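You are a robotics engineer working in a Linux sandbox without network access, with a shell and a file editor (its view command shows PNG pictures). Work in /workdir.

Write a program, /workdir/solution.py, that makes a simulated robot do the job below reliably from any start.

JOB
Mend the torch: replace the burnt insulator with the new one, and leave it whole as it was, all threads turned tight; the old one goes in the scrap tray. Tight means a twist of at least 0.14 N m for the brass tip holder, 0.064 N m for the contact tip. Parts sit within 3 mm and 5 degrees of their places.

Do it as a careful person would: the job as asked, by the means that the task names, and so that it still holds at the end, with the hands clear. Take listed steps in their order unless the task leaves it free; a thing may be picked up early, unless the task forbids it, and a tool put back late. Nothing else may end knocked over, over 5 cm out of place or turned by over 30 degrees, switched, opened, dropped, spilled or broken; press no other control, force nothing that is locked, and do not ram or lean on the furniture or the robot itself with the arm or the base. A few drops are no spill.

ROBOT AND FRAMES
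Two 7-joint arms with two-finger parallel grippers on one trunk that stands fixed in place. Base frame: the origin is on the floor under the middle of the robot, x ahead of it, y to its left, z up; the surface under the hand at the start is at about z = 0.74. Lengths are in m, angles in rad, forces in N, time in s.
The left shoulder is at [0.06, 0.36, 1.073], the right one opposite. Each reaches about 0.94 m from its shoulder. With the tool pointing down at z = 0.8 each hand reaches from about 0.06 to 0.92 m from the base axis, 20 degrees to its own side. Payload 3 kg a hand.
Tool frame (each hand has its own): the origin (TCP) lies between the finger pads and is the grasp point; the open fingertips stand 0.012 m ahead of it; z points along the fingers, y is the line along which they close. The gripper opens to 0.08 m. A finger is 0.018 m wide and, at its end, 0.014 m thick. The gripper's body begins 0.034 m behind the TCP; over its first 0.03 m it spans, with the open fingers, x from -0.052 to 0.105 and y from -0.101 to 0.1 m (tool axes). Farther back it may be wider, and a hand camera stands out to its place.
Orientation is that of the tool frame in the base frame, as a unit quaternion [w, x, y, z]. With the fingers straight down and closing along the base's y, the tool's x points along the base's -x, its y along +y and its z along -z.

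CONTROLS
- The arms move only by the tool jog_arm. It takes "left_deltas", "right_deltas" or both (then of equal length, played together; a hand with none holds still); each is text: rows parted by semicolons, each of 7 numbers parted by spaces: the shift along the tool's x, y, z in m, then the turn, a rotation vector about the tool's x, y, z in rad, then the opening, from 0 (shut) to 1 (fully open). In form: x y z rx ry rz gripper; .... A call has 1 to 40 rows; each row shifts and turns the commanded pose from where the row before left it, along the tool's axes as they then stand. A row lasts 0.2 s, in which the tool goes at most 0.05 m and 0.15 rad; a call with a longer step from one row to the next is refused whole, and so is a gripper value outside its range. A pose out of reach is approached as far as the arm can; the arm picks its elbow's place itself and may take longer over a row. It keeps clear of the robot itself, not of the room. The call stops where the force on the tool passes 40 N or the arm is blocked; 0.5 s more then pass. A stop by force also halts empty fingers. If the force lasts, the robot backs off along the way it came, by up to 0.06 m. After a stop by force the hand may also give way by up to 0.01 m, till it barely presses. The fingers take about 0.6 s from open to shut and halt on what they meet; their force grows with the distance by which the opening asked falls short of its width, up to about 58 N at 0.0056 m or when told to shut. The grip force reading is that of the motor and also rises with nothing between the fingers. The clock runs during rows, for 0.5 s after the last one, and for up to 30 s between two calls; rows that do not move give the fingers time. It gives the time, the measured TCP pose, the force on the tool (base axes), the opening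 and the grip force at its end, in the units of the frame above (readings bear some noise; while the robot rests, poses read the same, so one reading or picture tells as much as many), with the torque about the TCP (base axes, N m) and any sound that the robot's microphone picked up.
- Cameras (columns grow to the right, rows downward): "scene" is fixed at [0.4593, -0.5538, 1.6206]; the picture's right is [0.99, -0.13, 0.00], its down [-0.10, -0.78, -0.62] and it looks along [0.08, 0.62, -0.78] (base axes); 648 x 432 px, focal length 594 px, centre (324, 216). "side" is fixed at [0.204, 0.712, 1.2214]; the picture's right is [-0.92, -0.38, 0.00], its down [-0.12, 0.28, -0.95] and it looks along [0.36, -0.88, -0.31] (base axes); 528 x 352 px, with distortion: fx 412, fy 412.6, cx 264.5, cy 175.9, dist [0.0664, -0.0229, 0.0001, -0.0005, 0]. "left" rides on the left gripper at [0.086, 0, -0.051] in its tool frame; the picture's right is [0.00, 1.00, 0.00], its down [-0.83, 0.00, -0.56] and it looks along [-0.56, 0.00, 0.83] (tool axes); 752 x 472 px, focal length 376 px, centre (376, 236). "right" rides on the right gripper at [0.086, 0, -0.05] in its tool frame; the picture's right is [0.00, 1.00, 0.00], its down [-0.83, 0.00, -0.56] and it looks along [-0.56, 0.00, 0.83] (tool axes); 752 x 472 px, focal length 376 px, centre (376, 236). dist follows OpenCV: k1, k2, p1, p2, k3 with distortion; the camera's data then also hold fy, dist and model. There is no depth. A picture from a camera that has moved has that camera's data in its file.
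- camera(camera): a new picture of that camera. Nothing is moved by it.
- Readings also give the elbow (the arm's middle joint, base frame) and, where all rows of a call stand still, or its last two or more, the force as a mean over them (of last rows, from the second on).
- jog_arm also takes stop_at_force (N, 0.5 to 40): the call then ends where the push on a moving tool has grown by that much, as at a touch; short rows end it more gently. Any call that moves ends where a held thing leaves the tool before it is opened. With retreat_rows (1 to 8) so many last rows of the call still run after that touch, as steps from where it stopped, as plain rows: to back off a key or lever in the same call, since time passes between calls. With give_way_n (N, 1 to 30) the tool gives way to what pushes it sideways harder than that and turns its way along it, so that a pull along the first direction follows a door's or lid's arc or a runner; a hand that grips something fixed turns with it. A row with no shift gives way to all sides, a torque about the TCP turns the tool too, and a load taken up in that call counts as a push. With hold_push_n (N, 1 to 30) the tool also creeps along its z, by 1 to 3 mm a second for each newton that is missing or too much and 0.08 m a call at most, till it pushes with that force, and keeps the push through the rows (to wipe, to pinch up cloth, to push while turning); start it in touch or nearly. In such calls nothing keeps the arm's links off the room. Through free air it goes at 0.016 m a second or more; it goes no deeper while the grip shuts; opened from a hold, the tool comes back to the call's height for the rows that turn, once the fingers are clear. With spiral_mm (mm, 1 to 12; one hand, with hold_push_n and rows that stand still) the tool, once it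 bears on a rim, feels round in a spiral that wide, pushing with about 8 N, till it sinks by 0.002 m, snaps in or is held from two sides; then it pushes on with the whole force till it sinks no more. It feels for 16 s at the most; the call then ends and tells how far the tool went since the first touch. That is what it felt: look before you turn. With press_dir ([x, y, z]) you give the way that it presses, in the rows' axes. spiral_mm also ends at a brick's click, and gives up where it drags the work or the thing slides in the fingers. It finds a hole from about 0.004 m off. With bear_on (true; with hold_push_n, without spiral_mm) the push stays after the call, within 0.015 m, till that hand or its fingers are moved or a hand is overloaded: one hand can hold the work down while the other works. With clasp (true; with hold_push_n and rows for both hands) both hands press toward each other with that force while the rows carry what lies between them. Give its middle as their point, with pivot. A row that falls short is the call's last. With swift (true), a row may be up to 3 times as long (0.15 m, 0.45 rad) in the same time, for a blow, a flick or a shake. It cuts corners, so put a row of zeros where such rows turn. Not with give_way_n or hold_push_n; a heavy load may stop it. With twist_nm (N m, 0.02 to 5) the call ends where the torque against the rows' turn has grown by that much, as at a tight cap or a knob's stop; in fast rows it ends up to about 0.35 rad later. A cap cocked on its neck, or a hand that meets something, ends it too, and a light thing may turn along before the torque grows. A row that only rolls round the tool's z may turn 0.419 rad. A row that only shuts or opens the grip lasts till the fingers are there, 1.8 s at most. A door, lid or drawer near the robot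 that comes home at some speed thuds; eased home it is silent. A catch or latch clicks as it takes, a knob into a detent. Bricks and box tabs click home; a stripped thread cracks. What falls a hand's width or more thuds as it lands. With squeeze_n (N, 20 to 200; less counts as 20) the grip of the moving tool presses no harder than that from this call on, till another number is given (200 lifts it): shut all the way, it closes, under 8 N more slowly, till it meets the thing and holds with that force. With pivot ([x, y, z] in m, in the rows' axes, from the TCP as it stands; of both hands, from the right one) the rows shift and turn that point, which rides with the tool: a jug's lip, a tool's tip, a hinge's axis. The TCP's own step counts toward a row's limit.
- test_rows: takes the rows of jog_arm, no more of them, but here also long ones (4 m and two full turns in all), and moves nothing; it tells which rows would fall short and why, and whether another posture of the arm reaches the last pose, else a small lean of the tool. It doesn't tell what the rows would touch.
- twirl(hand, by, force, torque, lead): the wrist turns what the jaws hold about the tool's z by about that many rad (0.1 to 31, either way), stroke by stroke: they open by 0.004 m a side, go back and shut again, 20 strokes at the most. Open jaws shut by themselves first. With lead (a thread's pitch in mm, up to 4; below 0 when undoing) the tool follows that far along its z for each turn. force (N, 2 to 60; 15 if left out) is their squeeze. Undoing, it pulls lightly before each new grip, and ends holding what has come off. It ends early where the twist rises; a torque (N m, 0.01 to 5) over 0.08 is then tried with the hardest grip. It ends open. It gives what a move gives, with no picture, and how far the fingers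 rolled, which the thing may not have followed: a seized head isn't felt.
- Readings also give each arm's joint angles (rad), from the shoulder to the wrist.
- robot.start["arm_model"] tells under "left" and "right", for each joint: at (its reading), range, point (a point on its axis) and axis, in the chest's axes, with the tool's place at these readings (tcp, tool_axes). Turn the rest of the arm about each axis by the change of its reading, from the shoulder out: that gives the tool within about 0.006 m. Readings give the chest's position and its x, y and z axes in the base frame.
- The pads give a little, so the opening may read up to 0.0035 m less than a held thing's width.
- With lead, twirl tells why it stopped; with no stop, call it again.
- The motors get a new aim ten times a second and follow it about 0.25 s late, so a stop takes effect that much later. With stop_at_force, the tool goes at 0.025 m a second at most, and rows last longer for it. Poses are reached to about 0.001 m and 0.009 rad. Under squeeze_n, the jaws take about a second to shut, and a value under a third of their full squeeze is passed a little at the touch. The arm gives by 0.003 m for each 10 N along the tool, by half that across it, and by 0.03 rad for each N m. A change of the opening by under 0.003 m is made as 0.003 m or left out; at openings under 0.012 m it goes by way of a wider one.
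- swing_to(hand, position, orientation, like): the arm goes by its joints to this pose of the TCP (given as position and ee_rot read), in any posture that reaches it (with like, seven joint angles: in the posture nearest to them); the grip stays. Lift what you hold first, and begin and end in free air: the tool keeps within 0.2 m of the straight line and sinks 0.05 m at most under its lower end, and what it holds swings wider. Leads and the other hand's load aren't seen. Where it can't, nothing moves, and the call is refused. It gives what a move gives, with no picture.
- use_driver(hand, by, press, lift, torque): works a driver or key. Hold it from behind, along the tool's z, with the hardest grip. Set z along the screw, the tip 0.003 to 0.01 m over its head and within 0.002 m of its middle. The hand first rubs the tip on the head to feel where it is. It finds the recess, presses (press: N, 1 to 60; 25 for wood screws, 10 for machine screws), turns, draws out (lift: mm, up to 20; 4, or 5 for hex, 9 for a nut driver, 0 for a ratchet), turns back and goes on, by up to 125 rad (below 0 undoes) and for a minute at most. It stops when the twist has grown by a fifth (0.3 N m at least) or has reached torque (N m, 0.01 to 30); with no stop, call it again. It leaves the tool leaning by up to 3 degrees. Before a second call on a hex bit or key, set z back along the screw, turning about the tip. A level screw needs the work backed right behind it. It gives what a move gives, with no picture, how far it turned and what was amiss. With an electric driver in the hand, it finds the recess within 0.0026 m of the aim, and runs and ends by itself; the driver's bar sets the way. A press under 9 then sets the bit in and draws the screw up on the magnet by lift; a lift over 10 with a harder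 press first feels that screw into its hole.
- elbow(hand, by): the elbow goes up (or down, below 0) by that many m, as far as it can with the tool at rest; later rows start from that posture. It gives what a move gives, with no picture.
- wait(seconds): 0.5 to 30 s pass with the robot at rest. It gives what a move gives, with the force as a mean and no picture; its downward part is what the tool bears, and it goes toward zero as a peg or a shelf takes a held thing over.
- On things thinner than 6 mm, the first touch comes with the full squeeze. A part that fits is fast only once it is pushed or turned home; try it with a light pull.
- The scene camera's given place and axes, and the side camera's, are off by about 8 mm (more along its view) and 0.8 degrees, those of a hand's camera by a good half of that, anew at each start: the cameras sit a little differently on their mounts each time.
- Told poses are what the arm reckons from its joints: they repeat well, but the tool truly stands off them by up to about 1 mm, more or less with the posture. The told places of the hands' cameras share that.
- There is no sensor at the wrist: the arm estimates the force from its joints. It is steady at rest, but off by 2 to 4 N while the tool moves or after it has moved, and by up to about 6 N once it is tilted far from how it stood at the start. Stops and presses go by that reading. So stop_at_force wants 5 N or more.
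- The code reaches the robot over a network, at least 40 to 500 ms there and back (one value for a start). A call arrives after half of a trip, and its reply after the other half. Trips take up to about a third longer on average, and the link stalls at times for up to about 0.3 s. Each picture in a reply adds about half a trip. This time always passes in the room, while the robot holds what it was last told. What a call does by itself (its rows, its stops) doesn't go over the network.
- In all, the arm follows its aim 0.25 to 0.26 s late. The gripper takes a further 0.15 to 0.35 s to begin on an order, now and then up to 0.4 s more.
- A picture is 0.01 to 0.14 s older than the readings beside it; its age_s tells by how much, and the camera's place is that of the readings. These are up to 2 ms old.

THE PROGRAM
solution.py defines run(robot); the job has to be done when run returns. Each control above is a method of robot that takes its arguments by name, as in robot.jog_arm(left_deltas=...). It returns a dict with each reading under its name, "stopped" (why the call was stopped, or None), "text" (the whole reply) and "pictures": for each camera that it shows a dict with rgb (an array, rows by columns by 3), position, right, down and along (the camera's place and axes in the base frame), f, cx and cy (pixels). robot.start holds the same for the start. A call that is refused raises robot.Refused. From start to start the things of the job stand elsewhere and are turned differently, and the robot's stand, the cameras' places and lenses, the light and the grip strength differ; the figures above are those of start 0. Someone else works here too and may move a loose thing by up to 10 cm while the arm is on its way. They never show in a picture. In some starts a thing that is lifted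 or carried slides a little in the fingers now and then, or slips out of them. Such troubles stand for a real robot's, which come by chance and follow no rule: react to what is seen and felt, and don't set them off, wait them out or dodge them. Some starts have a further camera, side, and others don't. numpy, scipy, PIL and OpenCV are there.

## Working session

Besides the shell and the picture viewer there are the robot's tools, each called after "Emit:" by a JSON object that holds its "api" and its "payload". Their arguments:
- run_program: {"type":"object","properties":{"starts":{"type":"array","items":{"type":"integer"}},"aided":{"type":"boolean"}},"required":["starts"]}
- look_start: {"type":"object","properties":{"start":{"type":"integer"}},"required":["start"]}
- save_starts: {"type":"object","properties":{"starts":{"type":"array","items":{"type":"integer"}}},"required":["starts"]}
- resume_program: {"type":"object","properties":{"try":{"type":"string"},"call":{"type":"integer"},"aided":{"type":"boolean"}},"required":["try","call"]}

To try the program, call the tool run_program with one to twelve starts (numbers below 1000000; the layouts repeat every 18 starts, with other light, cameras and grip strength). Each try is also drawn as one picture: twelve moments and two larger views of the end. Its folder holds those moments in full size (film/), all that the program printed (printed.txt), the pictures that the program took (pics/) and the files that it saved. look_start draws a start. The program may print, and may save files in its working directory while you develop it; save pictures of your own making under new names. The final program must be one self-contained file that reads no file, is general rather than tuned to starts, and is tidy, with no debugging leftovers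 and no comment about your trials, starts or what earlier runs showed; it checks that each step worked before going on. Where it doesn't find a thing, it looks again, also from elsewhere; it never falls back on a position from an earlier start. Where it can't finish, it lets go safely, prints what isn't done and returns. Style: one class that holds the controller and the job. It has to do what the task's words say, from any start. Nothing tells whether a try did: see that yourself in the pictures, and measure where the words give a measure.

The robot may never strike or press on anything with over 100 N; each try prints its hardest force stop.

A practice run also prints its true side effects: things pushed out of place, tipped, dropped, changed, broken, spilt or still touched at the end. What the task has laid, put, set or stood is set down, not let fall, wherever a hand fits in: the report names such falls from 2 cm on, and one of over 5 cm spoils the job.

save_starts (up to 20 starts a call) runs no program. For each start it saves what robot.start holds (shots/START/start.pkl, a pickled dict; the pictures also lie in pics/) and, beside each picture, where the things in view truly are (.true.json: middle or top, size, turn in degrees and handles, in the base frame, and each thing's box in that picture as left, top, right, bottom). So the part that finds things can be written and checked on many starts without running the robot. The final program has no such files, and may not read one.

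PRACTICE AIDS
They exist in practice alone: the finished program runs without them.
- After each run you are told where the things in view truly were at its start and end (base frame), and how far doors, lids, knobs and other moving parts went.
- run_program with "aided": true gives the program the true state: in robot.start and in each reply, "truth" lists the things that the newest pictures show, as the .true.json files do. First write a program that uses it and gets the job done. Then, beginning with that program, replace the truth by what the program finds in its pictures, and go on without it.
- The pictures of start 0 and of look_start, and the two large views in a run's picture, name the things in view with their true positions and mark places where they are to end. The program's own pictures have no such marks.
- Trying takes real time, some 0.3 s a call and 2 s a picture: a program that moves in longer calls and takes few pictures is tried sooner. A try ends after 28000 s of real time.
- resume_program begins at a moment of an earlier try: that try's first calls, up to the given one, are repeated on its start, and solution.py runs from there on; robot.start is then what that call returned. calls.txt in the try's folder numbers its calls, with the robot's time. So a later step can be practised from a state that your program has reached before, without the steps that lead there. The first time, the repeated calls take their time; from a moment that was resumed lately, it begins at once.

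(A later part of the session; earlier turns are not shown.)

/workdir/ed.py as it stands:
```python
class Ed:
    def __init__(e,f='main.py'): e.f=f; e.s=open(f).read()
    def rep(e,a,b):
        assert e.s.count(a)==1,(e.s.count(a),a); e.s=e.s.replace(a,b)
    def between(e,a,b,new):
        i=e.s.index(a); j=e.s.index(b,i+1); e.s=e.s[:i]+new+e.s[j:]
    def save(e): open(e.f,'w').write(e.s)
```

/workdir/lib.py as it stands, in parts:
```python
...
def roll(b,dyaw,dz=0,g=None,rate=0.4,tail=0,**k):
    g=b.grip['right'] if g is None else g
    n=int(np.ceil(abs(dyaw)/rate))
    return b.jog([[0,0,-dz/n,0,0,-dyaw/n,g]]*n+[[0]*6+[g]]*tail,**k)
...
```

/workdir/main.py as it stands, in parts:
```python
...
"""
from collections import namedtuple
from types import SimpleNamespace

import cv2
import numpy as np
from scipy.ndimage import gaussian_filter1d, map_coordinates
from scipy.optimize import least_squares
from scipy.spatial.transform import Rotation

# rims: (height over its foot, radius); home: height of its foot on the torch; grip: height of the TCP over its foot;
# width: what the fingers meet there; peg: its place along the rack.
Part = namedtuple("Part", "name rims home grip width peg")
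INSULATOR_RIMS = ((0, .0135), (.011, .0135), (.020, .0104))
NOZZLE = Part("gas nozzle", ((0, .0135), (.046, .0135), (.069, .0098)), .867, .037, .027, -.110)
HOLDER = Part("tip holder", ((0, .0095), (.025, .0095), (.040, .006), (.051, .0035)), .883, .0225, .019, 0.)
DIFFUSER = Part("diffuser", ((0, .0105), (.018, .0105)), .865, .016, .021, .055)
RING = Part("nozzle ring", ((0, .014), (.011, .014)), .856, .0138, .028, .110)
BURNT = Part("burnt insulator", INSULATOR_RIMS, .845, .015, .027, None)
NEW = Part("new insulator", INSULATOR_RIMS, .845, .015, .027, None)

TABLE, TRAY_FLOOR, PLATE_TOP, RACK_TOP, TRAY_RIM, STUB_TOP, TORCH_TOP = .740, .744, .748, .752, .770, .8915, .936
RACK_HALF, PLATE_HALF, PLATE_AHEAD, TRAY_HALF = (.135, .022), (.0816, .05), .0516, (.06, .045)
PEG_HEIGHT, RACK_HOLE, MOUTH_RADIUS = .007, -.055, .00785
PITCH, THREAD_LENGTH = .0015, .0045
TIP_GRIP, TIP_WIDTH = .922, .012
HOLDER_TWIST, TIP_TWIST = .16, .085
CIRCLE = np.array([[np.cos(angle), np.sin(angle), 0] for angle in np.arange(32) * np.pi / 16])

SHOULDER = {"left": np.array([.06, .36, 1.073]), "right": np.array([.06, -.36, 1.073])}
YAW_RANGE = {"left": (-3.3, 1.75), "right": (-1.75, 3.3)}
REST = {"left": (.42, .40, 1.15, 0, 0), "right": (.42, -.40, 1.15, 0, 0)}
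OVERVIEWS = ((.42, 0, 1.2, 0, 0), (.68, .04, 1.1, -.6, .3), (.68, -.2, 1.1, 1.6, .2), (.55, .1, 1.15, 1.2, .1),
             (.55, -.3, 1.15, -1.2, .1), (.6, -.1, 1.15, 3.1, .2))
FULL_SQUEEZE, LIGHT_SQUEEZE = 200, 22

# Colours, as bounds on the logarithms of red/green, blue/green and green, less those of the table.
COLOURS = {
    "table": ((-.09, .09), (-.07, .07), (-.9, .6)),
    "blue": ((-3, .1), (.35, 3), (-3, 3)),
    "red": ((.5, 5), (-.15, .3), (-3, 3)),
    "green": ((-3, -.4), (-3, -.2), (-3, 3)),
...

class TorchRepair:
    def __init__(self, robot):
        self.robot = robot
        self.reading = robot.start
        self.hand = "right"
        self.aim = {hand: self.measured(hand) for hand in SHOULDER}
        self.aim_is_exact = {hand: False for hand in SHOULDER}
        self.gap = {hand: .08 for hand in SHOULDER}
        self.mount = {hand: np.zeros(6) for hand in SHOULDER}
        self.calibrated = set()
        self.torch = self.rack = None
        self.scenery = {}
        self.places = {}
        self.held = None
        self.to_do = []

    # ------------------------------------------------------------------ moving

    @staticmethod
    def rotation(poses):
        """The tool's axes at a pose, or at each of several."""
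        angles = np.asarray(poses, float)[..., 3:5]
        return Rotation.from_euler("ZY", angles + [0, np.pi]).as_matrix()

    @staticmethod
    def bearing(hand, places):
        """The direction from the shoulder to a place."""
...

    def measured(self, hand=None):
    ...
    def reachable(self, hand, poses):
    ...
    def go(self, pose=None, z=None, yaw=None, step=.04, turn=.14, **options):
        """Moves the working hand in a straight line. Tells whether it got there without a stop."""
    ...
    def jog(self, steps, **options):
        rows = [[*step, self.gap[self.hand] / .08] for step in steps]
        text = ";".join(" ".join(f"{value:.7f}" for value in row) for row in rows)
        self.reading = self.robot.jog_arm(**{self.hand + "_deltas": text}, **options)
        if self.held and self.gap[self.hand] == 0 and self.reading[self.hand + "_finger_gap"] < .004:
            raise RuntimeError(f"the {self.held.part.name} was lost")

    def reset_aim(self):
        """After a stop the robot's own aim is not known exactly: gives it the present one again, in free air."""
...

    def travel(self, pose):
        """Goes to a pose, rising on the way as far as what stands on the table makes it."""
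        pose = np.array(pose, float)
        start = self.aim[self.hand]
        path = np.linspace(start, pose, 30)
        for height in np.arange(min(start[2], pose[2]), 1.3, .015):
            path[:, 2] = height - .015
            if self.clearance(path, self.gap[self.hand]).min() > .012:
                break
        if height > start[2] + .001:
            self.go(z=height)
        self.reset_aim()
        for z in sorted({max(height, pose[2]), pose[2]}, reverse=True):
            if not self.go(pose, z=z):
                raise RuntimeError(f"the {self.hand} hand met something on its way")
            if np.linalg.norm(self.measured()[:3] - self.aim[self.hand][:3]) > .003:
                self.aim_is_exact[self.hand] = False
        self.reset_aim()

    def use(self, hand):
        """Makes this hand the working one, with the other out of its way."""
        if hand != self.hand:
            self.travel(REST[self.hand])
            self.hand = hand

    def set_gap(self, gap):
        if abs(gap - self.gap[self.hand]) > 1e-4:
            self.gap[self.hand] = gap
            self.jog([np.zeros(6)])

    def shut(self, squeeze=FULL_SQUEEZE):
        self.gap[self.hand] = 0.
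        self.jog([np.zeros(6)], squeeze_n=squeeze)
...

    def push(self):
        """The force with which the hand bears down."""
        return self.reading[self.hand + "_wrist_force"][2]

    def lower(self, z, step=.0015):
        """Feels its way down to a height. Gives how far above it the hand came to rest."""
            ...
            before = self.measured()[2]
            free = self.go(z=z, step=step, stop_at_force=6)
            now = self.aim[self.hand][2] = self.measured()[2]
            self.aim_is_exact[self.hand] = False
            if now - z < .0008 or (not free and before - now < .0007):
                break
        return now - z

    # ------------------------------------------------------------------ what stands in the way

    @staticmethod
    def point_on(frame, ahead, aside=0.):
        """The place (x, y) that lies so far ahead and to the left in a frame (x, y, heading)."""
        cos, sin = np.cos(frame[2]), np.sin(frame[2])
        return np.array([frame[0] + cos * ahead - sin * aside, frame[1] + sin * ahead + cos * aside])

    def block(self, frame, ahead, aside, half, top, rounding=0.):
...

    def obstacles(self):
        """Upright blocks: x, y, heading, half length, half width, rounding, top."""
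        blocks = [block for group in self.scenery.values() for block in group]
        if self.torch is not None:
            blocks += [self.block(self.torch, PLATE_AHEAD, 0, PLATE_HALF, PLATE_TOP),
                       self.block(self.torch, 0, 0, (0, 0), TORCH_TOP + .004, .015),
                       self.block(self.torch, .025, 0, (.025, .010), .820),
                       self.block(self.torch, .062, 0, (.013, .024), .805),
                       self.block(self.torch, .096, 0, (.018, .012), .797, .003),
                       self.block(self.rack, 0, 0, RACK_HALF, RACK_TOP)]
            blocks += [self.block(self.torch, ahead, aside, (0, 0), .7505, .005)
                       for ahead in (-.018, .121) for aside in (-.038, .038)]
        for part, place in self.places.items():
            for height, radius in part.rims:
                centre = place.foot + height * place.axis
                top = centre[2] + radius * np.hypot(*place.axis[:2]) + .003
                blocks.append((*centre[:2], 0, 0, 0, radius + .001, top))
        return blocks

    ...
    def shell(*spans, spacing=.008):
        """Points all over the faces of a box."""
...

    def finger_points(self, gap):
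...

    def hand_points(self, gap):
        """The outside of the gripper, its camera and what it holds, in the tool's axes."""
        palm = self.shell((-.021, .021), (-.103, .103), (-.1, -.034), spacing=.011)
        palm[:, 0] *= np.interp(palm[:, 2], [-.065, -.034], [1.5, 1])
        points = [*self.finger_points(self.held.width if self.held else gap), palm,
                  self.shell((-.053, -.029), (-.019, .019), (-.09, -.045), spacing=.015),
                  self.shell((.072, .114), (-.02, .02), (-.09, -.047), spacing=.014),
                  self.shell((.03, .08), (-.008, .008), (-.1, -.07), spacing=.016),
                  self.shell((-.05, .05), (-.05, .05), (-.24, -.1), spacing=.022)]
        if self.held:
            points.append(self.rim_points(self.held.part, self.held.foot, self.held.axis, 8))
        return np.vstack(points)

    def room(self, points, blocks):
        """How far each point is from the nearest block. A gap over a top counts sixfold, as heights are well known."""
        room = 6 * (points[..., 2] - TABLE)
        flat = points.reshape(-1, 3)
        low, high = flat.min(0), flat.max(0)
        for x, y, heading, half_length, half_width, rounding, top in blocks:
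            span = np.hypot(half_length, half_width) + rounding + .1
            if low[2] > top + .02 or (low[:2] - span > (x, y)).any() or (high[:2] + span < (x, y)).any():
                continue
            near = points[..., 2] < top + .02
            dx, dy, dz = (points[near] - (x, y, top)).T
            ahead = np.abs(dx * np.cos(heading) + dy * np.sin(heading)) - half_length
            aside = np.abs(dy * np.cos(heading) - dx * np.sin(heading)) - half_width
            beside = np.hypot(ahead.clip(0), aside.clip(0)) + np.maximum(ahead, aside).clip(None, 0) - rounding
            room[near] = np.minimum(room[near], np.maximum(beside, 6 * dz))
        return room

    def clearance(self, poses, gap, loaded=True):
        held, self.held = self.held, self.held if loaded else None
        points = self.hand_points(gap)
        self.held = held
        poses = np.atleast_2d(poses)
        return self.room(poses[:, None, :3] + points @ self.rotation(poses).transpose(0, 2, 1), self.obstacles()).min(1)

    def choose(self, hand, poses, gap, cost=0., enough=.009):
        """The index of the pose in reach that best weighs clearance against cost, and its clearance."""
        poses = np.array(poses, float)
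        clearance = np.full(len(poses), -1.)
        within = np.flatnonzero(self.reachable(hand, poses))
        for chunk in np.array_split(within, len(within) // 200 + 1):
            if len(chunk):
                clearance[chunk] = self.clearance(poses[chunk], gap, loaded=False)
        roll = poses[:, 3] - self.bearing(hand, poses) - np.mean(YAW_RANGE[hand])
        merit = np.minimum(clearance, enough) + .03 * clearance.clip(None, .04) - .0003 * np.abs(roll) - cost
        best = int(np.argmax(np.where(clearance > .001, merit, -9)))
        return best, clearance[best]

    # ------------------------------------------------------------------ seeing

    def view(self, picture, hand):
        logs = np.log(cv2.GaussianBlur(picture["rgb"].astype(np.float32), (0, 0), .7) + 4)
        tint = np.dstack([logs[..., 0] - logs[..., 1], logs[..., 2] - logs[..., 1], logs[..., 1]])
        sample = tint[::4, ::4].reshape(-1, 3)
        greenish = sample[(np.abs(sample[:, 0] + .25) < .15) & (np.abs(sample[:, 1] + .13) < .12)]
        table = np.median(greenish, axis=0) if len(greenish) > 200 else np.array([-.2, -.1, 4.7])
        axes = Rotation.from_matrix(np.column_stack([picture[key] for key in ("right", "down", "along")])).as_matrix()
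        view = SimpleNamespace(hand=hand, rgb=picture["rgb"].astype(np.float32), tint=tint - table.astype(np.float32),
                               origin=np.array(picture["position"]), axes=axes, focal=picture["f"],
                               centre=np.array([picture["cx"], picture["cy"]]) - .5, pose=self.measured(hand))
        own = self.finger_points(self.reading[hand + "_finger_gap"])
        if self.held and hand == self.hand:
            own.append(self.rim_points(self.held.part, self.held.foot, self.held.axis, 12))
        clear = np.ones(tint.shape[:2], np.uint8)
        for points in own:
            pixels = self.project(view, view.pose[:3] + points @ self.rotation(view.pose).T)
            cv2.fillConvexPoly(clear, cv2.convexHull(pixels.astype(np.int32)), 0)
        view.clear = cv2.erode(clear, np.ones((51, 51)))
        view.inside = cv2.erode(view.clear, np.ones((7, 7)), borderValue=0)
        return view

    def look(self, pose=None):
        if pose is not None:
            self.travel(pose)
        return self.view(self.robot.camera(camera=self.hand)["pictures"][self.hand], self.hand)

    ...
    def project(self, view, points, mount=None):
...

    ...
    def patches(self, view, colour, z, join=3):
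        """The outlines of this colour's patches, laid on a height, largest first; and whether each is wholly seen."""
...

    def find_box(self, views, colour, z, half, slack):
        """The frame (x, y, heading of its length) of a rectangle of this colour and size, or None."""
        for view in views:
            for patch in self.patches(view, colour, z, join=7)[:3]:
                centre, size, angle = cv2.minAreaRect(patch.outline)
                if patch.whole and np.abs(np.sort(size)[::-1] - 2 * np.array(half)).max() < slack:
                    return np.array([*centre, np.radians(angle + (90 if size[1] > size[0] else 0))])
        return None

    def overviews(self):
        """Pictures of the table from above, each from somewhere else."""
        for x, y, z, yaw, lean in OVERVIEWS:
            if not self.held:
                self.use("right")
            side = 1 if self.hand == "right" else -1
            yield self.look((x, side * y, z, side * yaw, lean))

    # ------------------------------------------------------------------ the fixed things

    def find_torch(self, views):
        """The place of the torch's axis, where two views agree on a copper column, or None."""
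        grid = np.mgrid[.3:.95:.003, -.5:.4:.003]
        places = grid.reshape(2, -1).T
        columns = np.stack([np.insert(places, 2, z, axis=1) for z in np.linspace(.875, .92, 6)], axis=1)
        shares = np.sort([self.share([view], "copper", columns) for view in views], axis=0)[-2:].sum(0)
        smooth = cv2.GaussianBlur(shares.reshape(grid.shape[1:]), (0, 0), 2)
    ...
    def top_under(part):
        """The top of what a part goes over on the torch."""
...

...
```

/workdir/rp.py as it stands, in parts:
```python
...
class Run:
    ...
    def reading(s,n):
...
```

View /workdir/tmp/a.png

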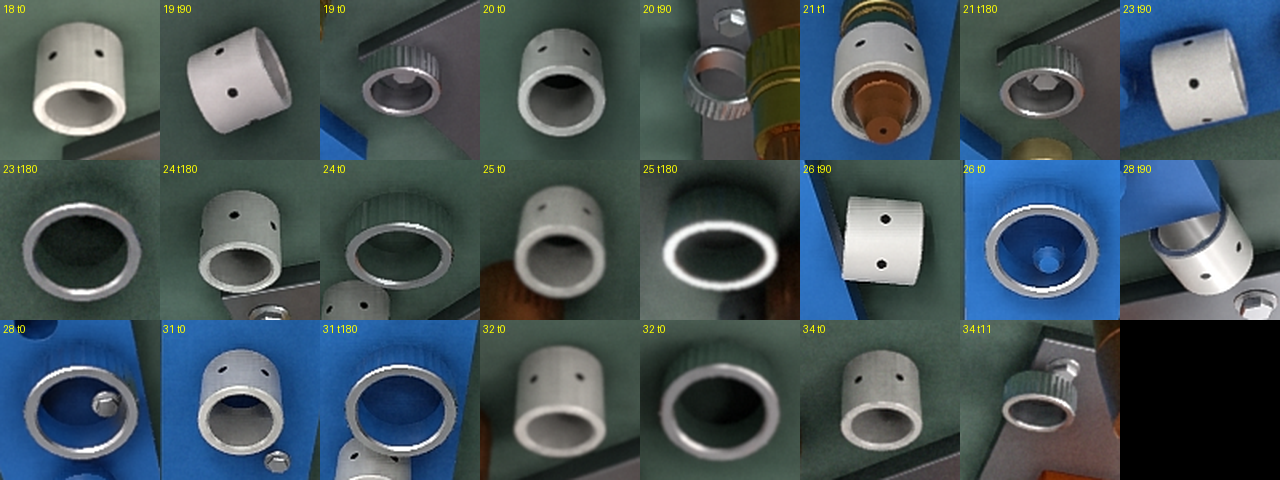

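```bash
cd /workdir; cat > rw1.py <<'E'
from ed import Ed
e=Ed()
e.between('from collections import namedtuple','class TorchRepair:','''from collections import namedtuple
from functools import lru_cache
from itertools import product
from types import SimpleNamespace

import cv2
import numpy as np
from scipy.ndimage import gaussian_filter1d, map_coordinates
from scipy.optimize import least_squares
from scipy.spatial.transform import Rotation

# rims: (height over its foot, radius); bores: inner radius at foot and top; home: height of its foot on the torch;
# grip: height of the TCP over its foot; probe: (finger gap, height over its foot) at which the fingertips bear on it;
# peg: its place along the rack.
Part = namedtuple("Part", "name colour rims bores home grip probe peg")
NOZZLE = Part("gas nozzle", "copper", ((0, .0134), (.046, .0134), (.069, .0103)), (.0125, .0077),
              .867, .040, (.0135, .069), -.110)
HOLDER = Part("tip holder", "brass", ((0, .0095), (.0125, .0095), (.0125, .0084), (.025, .0084), (.025, .0062),
                                      (.043, .0062), (.051, .0033)), (.0065, 0), .883, .0215, (0., .051), 0.)
DIFFUSER = Part("diffuser", "white", ((0, .0104), (.018, .0104)), (.0078, .0078), .865, .015, (.017, .018), .055)
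RING = Part("nozzle ring", "steel", ((0, .0138), (.011, .0138)), (.0108, .0108), .856, .0138, (.0235, .011), .110)
NEW = Part("new insulator", "beige", ((0, .0135), (.011, .0135), (.011, .0103), (.020, .0103)), (.0079, .0078),
           .845, .0165, (.017, .020), None)
BURNT = NEW._replace(name="burnt insulator", colour="brown")
PARKED = (NOZZLE, HOLDER, DIFFUSER, RING)

TABLE, TRAY_FLOOR, PLATE_TOP, RACK_TOP, TRAY_RIM, STUB_TOP, TORCH_TOP = .740, .744, .748, .752, .770, .8915, .936
RACK_HALF, PLATE_HALF, PLATE_AHEAD, TRAY_HALF = (.135, .022), (.0816, .05), .0516, (.06, .045)
PEG_HEIGHT, RACK_HOLE, MOUTH_RADIUS = .007, -.055, .00785
PITCH, THREAD_LENGTH = .0015, .0045
TIP_GRIP, TIP_WIDTH = .922, .012
HOLDER_TWIST, TIP_TWIST = .16, .085

UP = np.array([0, 0, 1.])
CIRCLE = np.array([[np.cos(angle), np.sin(angle), 0] for angle in np.arange(32) * np.pi / 16])
CELL = .002
MAP = np.insert(np.mgrid[.2:1.:CELL, -.8:.5:CELL], 2, TABLE, axis=0).transpose(1, 2, 0)

SHOULDER = {"left": np.array([.06, .36, 1.073]), "right": np.array([.06, -.36, 1.073])}
YAW_RANGE = {"left": (-3.3, 1.75), "right": (-1.75, 3.3)}
YAWS, LEANS = np.arange(-4.2, 4.3, .1), np.arange(-6, 7) * .15
REST = {"left": (.42, .40, 1.15, 0, 0), "right": (.42, -.40, 1.15, 0, 0)}
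OVERVIEWS = (((.45, 0, 1.15, 0, 0), (.68, .04, 1.1, -.6, .3), (.7, -.25, 1.1, 1.6, .2), (.62, -.2, 1.1, 2.6, 0),
              (.5, -.4, 1.15, 0, 0)),
             ((.55, -.25, 1.15, -1.2, .1), (.3, -.2, 1.15, 0, .2), (.55, .05, 1.15, 1.2, .1), (.65, -.55, 1.1, 1.2, .1)))
FINGERTIP, FULL_SQUEEZE, LIGHT_SQUEEZE, TOUCH, FIRM_PUSH = .012, 200, 22, 6, 26

# Colours, as bounds on the logarithms of red/green, blue/green and green, less those of the table.
COLOURS = {
    "table": ((-.09, .09), (-.07, .07), (-.9, .6)),
    "blue": ((-3, .1), (.35, 3), (-3, 3)),
    "red": ((.5, 5), (-.15, .3), (-3, 3)),
    "green": ((-3, -.4), (-3, -.2), (-3, 3)),
    "paper": ((.14, .32), (-.02, .11), (.1, 3)),
    "copper": ((.45, 2), (-1.2, -.2), (-3, .3)),
    "brass": ((.2, 1), (-1.6, -.25), (-3, .3)),
    "white": ((.12, .28), (0, .13), (-.1, 3)),
    "steel": ((.1, .3), (0, .16), (-.3, 3)),
    "brown": ((.24, .55), (-.15, .05), (-3, -.5)),
    "beige": ((.14, .4), (-.7, -.12), (-.9, 3)),
}


''')
e.between('        self.torch = self.rack = None','    # ------------------------------------------------------------------ moving','''        self.axis = self.torch = self.rack = self.tray = self.bare = None
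        self.first_maps = {}
        self.scenery = {}
        self.places = {}
        self.held = None

''')
e.rep('''        if self.held and self.gap[self.hand] == 0 and self.reading[self.hand + "_finger_gap"] < .004:
            raise RuntimeError(f"the {self.held.part.name} was lost")
''','''        if self.held and self.gap[self.hand] == 0:
            self.check_grip()

    def check_grip(self):
        part = self.held.part
        if "left the tool" in str(self.reading["stopped"]):
            self.reading = dict(self.robot.wait(seconds=2), stopped=self.reading["stopped"])
        if self.reading[self.hand + "_finger_gap"] < max(.004, 2 * part.rims[-1][1] - .004):
            self.held = None
            raise RuntimeError(f"the {part.name} slipped out of the fingers")
''')
e.between('    def travel(self, pose):','    def use(self, hand):','''    def travel(self, pose):
        """Goes to a pose, rising on the way as far as what stands on the table makes it."""
        pose = np.array(pose, float)
        start = self.aim[self.hand]
        path = np.linspace(start, pose, 30)
        height = min(start[2], pose[2])
        while height < 1.3 and np.abs(path[0] - path[-1]).max() > .003:
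            path[:, 2] = height - .015
            if self.clearance(path, self.gap[self.hand]).min() > .012:
                break
            height += .01
        for goal in (np.r_[start[:2], max(height, pose[2], start[2]), start[3:]],
                     np.r_[pose[:2], max(height, pose[2], start[2]), pose[3:]], pose):
            if np.abs(goal - self.aim[self.hand]).max() > 1e-4:
                if not self.go(goal, step=.04 if min(goal[2], self.aim[self.hand][2]) > 1 else .028):
                    raise RuntimeError(f"the {self.hand} hand met something on its way")
                if np.linalg.norm(self.measured()[:3] - goal[:3]) > .003:
                    self.aim_is_exact[self.hand] = False
        self.reset_aim()

    def carry(self, pose):
        """Takes the held part to a pose; it rises or sinks over bare table, where a fall does the least harm."""
        start = self.aim[self.hand]
        low, high = sorted((start, pose), key=lambda end: end[2])
        if high[2] - low[2] > .08:
            gates = np.array([(*spot, low[2], *high[3:]) for spot in self.bare_spots(.06, (high, .35), (low, .1))])
            usable = self.reachable(self.hand, gates) & (self.clearance(gates, 0) > .015)
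            if usable.any():
                self.travel(gates[usable][0])
        self.travel(pose)

''')
e.between('    def push(self):','    # ------------------------------------------------------------------ what stands','''    def lower(self, z, step=.002, force=TOUCH):
        """Feels its way down to a height. Gives how far above it the hand came to rest."""
        for _ in range(5):
            before = self.measured()[2]
            if self.go(z=z, step=step, stop_at_force=force) or before - self.measured()[2] < .0007:
                break
        return self.measured()[2] - z

    def slip_on(self, z):
        """Lowers the held part over a peg or stem; where it lands on the rim, feels round for the way down."""
        if self.lower(z) > .002:
            self.jog(np.zeros((2, 6)), hold_push_n=8, spiral_mm=3)
            self.aim[self.hand], self.aim_is_exact[self.hand] = self.measured(), False
            self.lower(z)
        return self.measured()[2] - z

''')
e.between('        if self.torch is not None:\n            blocks +=','        for part, place in self.places.items():','''        if self.torch is not None:
            stem = self.top_under(self.held.part) if self.held else TORCH_TOP
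            blocks += [self.block(self.torch, PLATE_AHEAD, 0, PLATE_HALF, PLATE_TOP),
                       self.block(self.torch, 0, 0, (0, 0), stem + .001, .015),
                       self.block(self.torch, .025, 0, (.025, .010), .820),
                       self.block(self.torch, .062, 0, (.013, .024), .805),
                       self.block(self.torch, .096, 0, (.018, .012), .797, .003),
                       self.block(self.rack, 0, 0, RACK_HALF, RACK_TOP)]
            blocks += [self.block(self.torch, ahead, aside, (0, 0), .7505, .005)
                       for ahead in (-.018, .121) for aside in (-.038, .038)]
            blocks += [self.block(self.rack, part.peg, 0, (0, 0), RACK_TOP + PEG_HEIGHT, part.bores[0] - .001)
                       for part in PARKED]
''')
e.rep('''    def clearance(self, poses, gap, loaded=True):
        held, self.held = self.held, self.held if loaded else None
        points = self.hand_points(gap)
        self.held = held
        poses = np.atleast_2d(poses)
        return self.room(poses[:, None, :3] + points @ self.rotation(poses).transpose(0, 2, 1), self.obstacles()).min(1)
''','''    def clearance(self, poses, gap, loaded=True):
        """For each pose, the room round the hand: with its load, or else with the fingers at this gap."""
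        points = self.hand_points(gap)
        if self.held and loaded:
            points = np.vstack([self.hand_points(self.held.width),
                                self.rim_points(self.held.part, self.held.foot, self.held.axis)])
        return self.room(poses[:, None, :3] + points @ self.rotation(poses).transpose(0, 2, 1), self.obstacles()).min(1)
''')
e.between('    def hand_points(self, gap):','    def room(self','''    def hand_points(self, gap):
        """The outside of the gripper and its camera, in the tool's axes."""
        palm = self.shell((-.021, .021), (-.103, .103), (-.1, -.034), spacing=.011)
        palm[:, 0] *= np.interp(palm[:, 2], [-.065, -.034], [1.5, 1])
        return np.vstack([*self.finger_points(gap), palm,
                          self.shell((-.053, -.029), (-.019, .019), (-.09, -.045), spacing=.015),
                          self.shell((.072, .114), (-.02, .02), (-.09, -.047), spacing=.014),
                          self.shell((.03, .08), (-.008, .008), (-.1, -.07), spacing=.016),
                          self.shell((-.05, .05), (-.05, .05), (-.24, -.1), spacing=.022)])

    @staticmethod
    def rim_points(part, foot, axis):
        """Points round the rims of a part."""
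        first = np.cross(axis, [.01, 1, .02] if abs(axis[1]) < .9 else [1, 0, 0])
        first /= np.linalg.norm(first)
        ring = CIRCLE[::2] @ [first, np.cross(axis, first), axis]
        return np.vstack([foot + height * axis + radius * ring for height, radius in part.rims])

''')
e.between('    def choose(self','    # ------------------------------------------------------------------ seeing','''    def choose(self, hand, poses, gaps, costs, enough):
        """The index of the pose in reach that best weighs clearance, up to enough, against cost; None if none is free."""
        gaps = np.broadcast_to(gaps, len(poses))
        costs = costs + .0003 * np.abs(poses[:, 3] - self.bearing(hand, poses) - np.mean(YAW_RANGE[hand]))
        within = np.flatnonzero(self.reachable(hand, poses))
        order = within[np.argsort(costs[within])]
        merits = np.full(len(poses), -np.inf)
        for chunk in np.split(order, np.arange(150, len(order), 150)):
            if not len(chunk) or merits.max() > enough - costs[chunk[0]]:
                break
            for gap in np.unique(gaps[chunk]):
                some = chunk[gaps[chunk] == gap]
                fingers = np.vstack(self.finger_points(gap)) @ self.rotation(poses[some]).transpose(0, 2, 1)
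                some = some[self.room(poses[some, None, :3] + fingers, self.obstacles()).min(1) > .0005]
                if len(some):
                    room = self.clearance(poses[some], gap, loaded=False)
                    merit = np.minimum(room, enough) + .03 * np.minimum(room, .04) - costs[some]
                    merits[some] = np.where(room > .0005, merit, -np.inf)
        return int(merits.argmax()) if np.isfinite(merits.max()) else None

    def bare_spots(self, room, *pulls):
        """Places on the bare table, best first: with this much room round them and near the poses that pull."""
        spots = MAP[::8, ::8, :2].reshape(-1, 2)
        merits = np.minimum(self.bare[::8, ::8].ravel(), room)
        merits = merits - sum(weight * np.linalg.norm(spots - pose[:2], axis=1) for pose, weight in pulls)
        return spots[np.argsort(-merits)[:80]]

''')
e.between('''        own = self.finger_points(self.reading[hand + "_finger_gap"])''','    def look(self','''        own = self.finger_points(self.reading[hand + "_finger_gap"])
        if self.held and hand == self.hand:
            own.append(self.rim_points(self.held.part, self.held.foot, self.held.axis))
        view.clear = self.apart_from(view, [view.pose[:3] + points @ self.rotation(view.pose).T for points in own], 25)
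        view.inside = cv2.erode(view.clear, np.ones((7, 7)), borderValue=0)
        return view

    def apart_from(self, view, bodies, margin):
        """The mask of a view without these bodies, each given by points on it, and so many pixels round them."""
        mask = np.ones(view.rgb.shape[:2], np.uint8)
        for points in bodies:
            cv2.fillConvexPoly(mask, cv2.convexHull(self.project(view, points).clip(-2e4, 2e4).astype(np.int32)), 0)
        return cv2.erode(mask, np.ones((2 * margin + 1,) * 2))

''')
e.between('    def find_box(self','    # ------------------------------------------------------------------ the fixed things','''    def find_box(self, views, colour, z, half):
        """The frame (x, y, heading of its length) of the patch most like a rectangle of this colour and size, or None."""
        best, least = None, .025
        for view in views:
            for patch in self.patches(view, colour, z, join=7)[:3]:
                centre, size, angle = cv2.minAreaRect(patch.outline)
                misfit = np.abs(np.sort(size)[::-1] - 2 * np.array(half)).max()
                if patch.whole and misfit < least:
                    best, least = np.array([*centre, np.radians(angle + (90 if size[1] > size[0] else 0))]), misfit
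        return best

    def from_above(self, view, image, height=0.):
        """An image of this view, laid on the map of the table."""
        return cv2.remap(image, self.project(view, MAP + height * UP).astype(np.float32), None, cv2.INTER_LINEAR)

    def overviews(self, poses):
        """Pictures of the table from these poses, each with a map of what has changed since the first from there."""
        self.use("right")
        views = []
        for pose in poses:
            self.travel(pose)
            self.set_gap(.08)
            view = self.look()
            tints = self.from_above(view, view.tint * np.float32([1, 1, .3]), .01)
            first = self.first_maps.setdefault(pose, tints)
            shifted = [np.roll(first, shift, (0, 1)) for shift in product((-1, 0, 1), repeat=2)]
            view.changed = np.min([np.linalg.norm(tints - old, axis=-1) for old in shifted], axis=0) > .1
            views.append(view)
        if poses is OVERVIEWS[0]:
            bare = np.max([self.from_above(view, self.mask(view, "table")) for view in views], axis=0)
            self.bare = CELL * cv2.distanceTransform(cv2.medianBlur(bare, 3), cv2.DIST_L2, 5)
        return views

''')
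e.save()
E
python3 rw1.py && grep -n "def " main.py | sed -n 30,120p
```

```text
365:    def apart_from(self, view, bodies, margin):
372:    def look(self, pose=None):
377:    def camera(self, view, mount=None):
381:    def project(self, view, points, mount=None):
386:    def on_level(self, view, pixels, z):
393:    def in_view(view, pixels):
397:    def sample(image, pixels):
401:    def mask(view, colour):
405:    def share(self, views, colour, points):
414:    def patches(self, view, colour, z, join=3):
426:    def find_box(self, views, colour, z, half):
437:    def from_above(self, view, image, height=0.):
441:    def overviews(self, poses):
461:    def find_torch(self, views):
470:    def find_heading(self, views, axis):
480:    def rectangle(self, frame, ahead, half, z):
491:    def outlines(self, rack, torch=None):
499:    def trace(self, view, points, normals, channel, sign, reach):
520:    def adjust(self, views, reaches, state, free):
527:        def edges_at(values):
531:        def errors(values):
547:    def find_mouth(self, views, near):
557:    def survey(self):
594:    def calibrate_left(self):
603:    def note_scenery(self, view):
636:    def rim_points(part, foot, axis, count=48):
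644:    def floor_at(self, xy):
650:    def spot(self, view, part, near=None):
669:    def hidden(self, eye, points, blocks):
675:    def fit_part(self, part, sightings, upright=False):
682:        def place(values, seed):
688:        def errors(values, seed):
705:    def centre_of_bore(self, views, middle, radius):
715:    def viewpoints(self, middle):
740:    def locate(self, part):
764:    def work_with(self, hand):
769:    def plan_grasp(self, part, place):
800:    def free_spot(self):
809:    def pick_up(self, part):
832:    def take(self, part, pose, place, width=None):
849:    def poses_over(self, foot, yaws):
856:    def let_go(self, spare=.009):
860:    def set_down(self, foot, guide=0.):
879:    def work_yaw(self):
882:    def on_torch(self, height):
885:    def take_off(self, part):
904:    def top_under(part):
908:    def stroke(self, start, end, z, squeeze):
917:    def is_fast(self):
927:    def unscrew(self, pose):
940:    def screw_on(self):
953:    def tighten(self, name, z, width, twist=None):
979:    def put_on(self):
1004:    def fetch(self, part):
1015:    def scrap(self):
1043:    def run(self):
1060:def run(robot):
```

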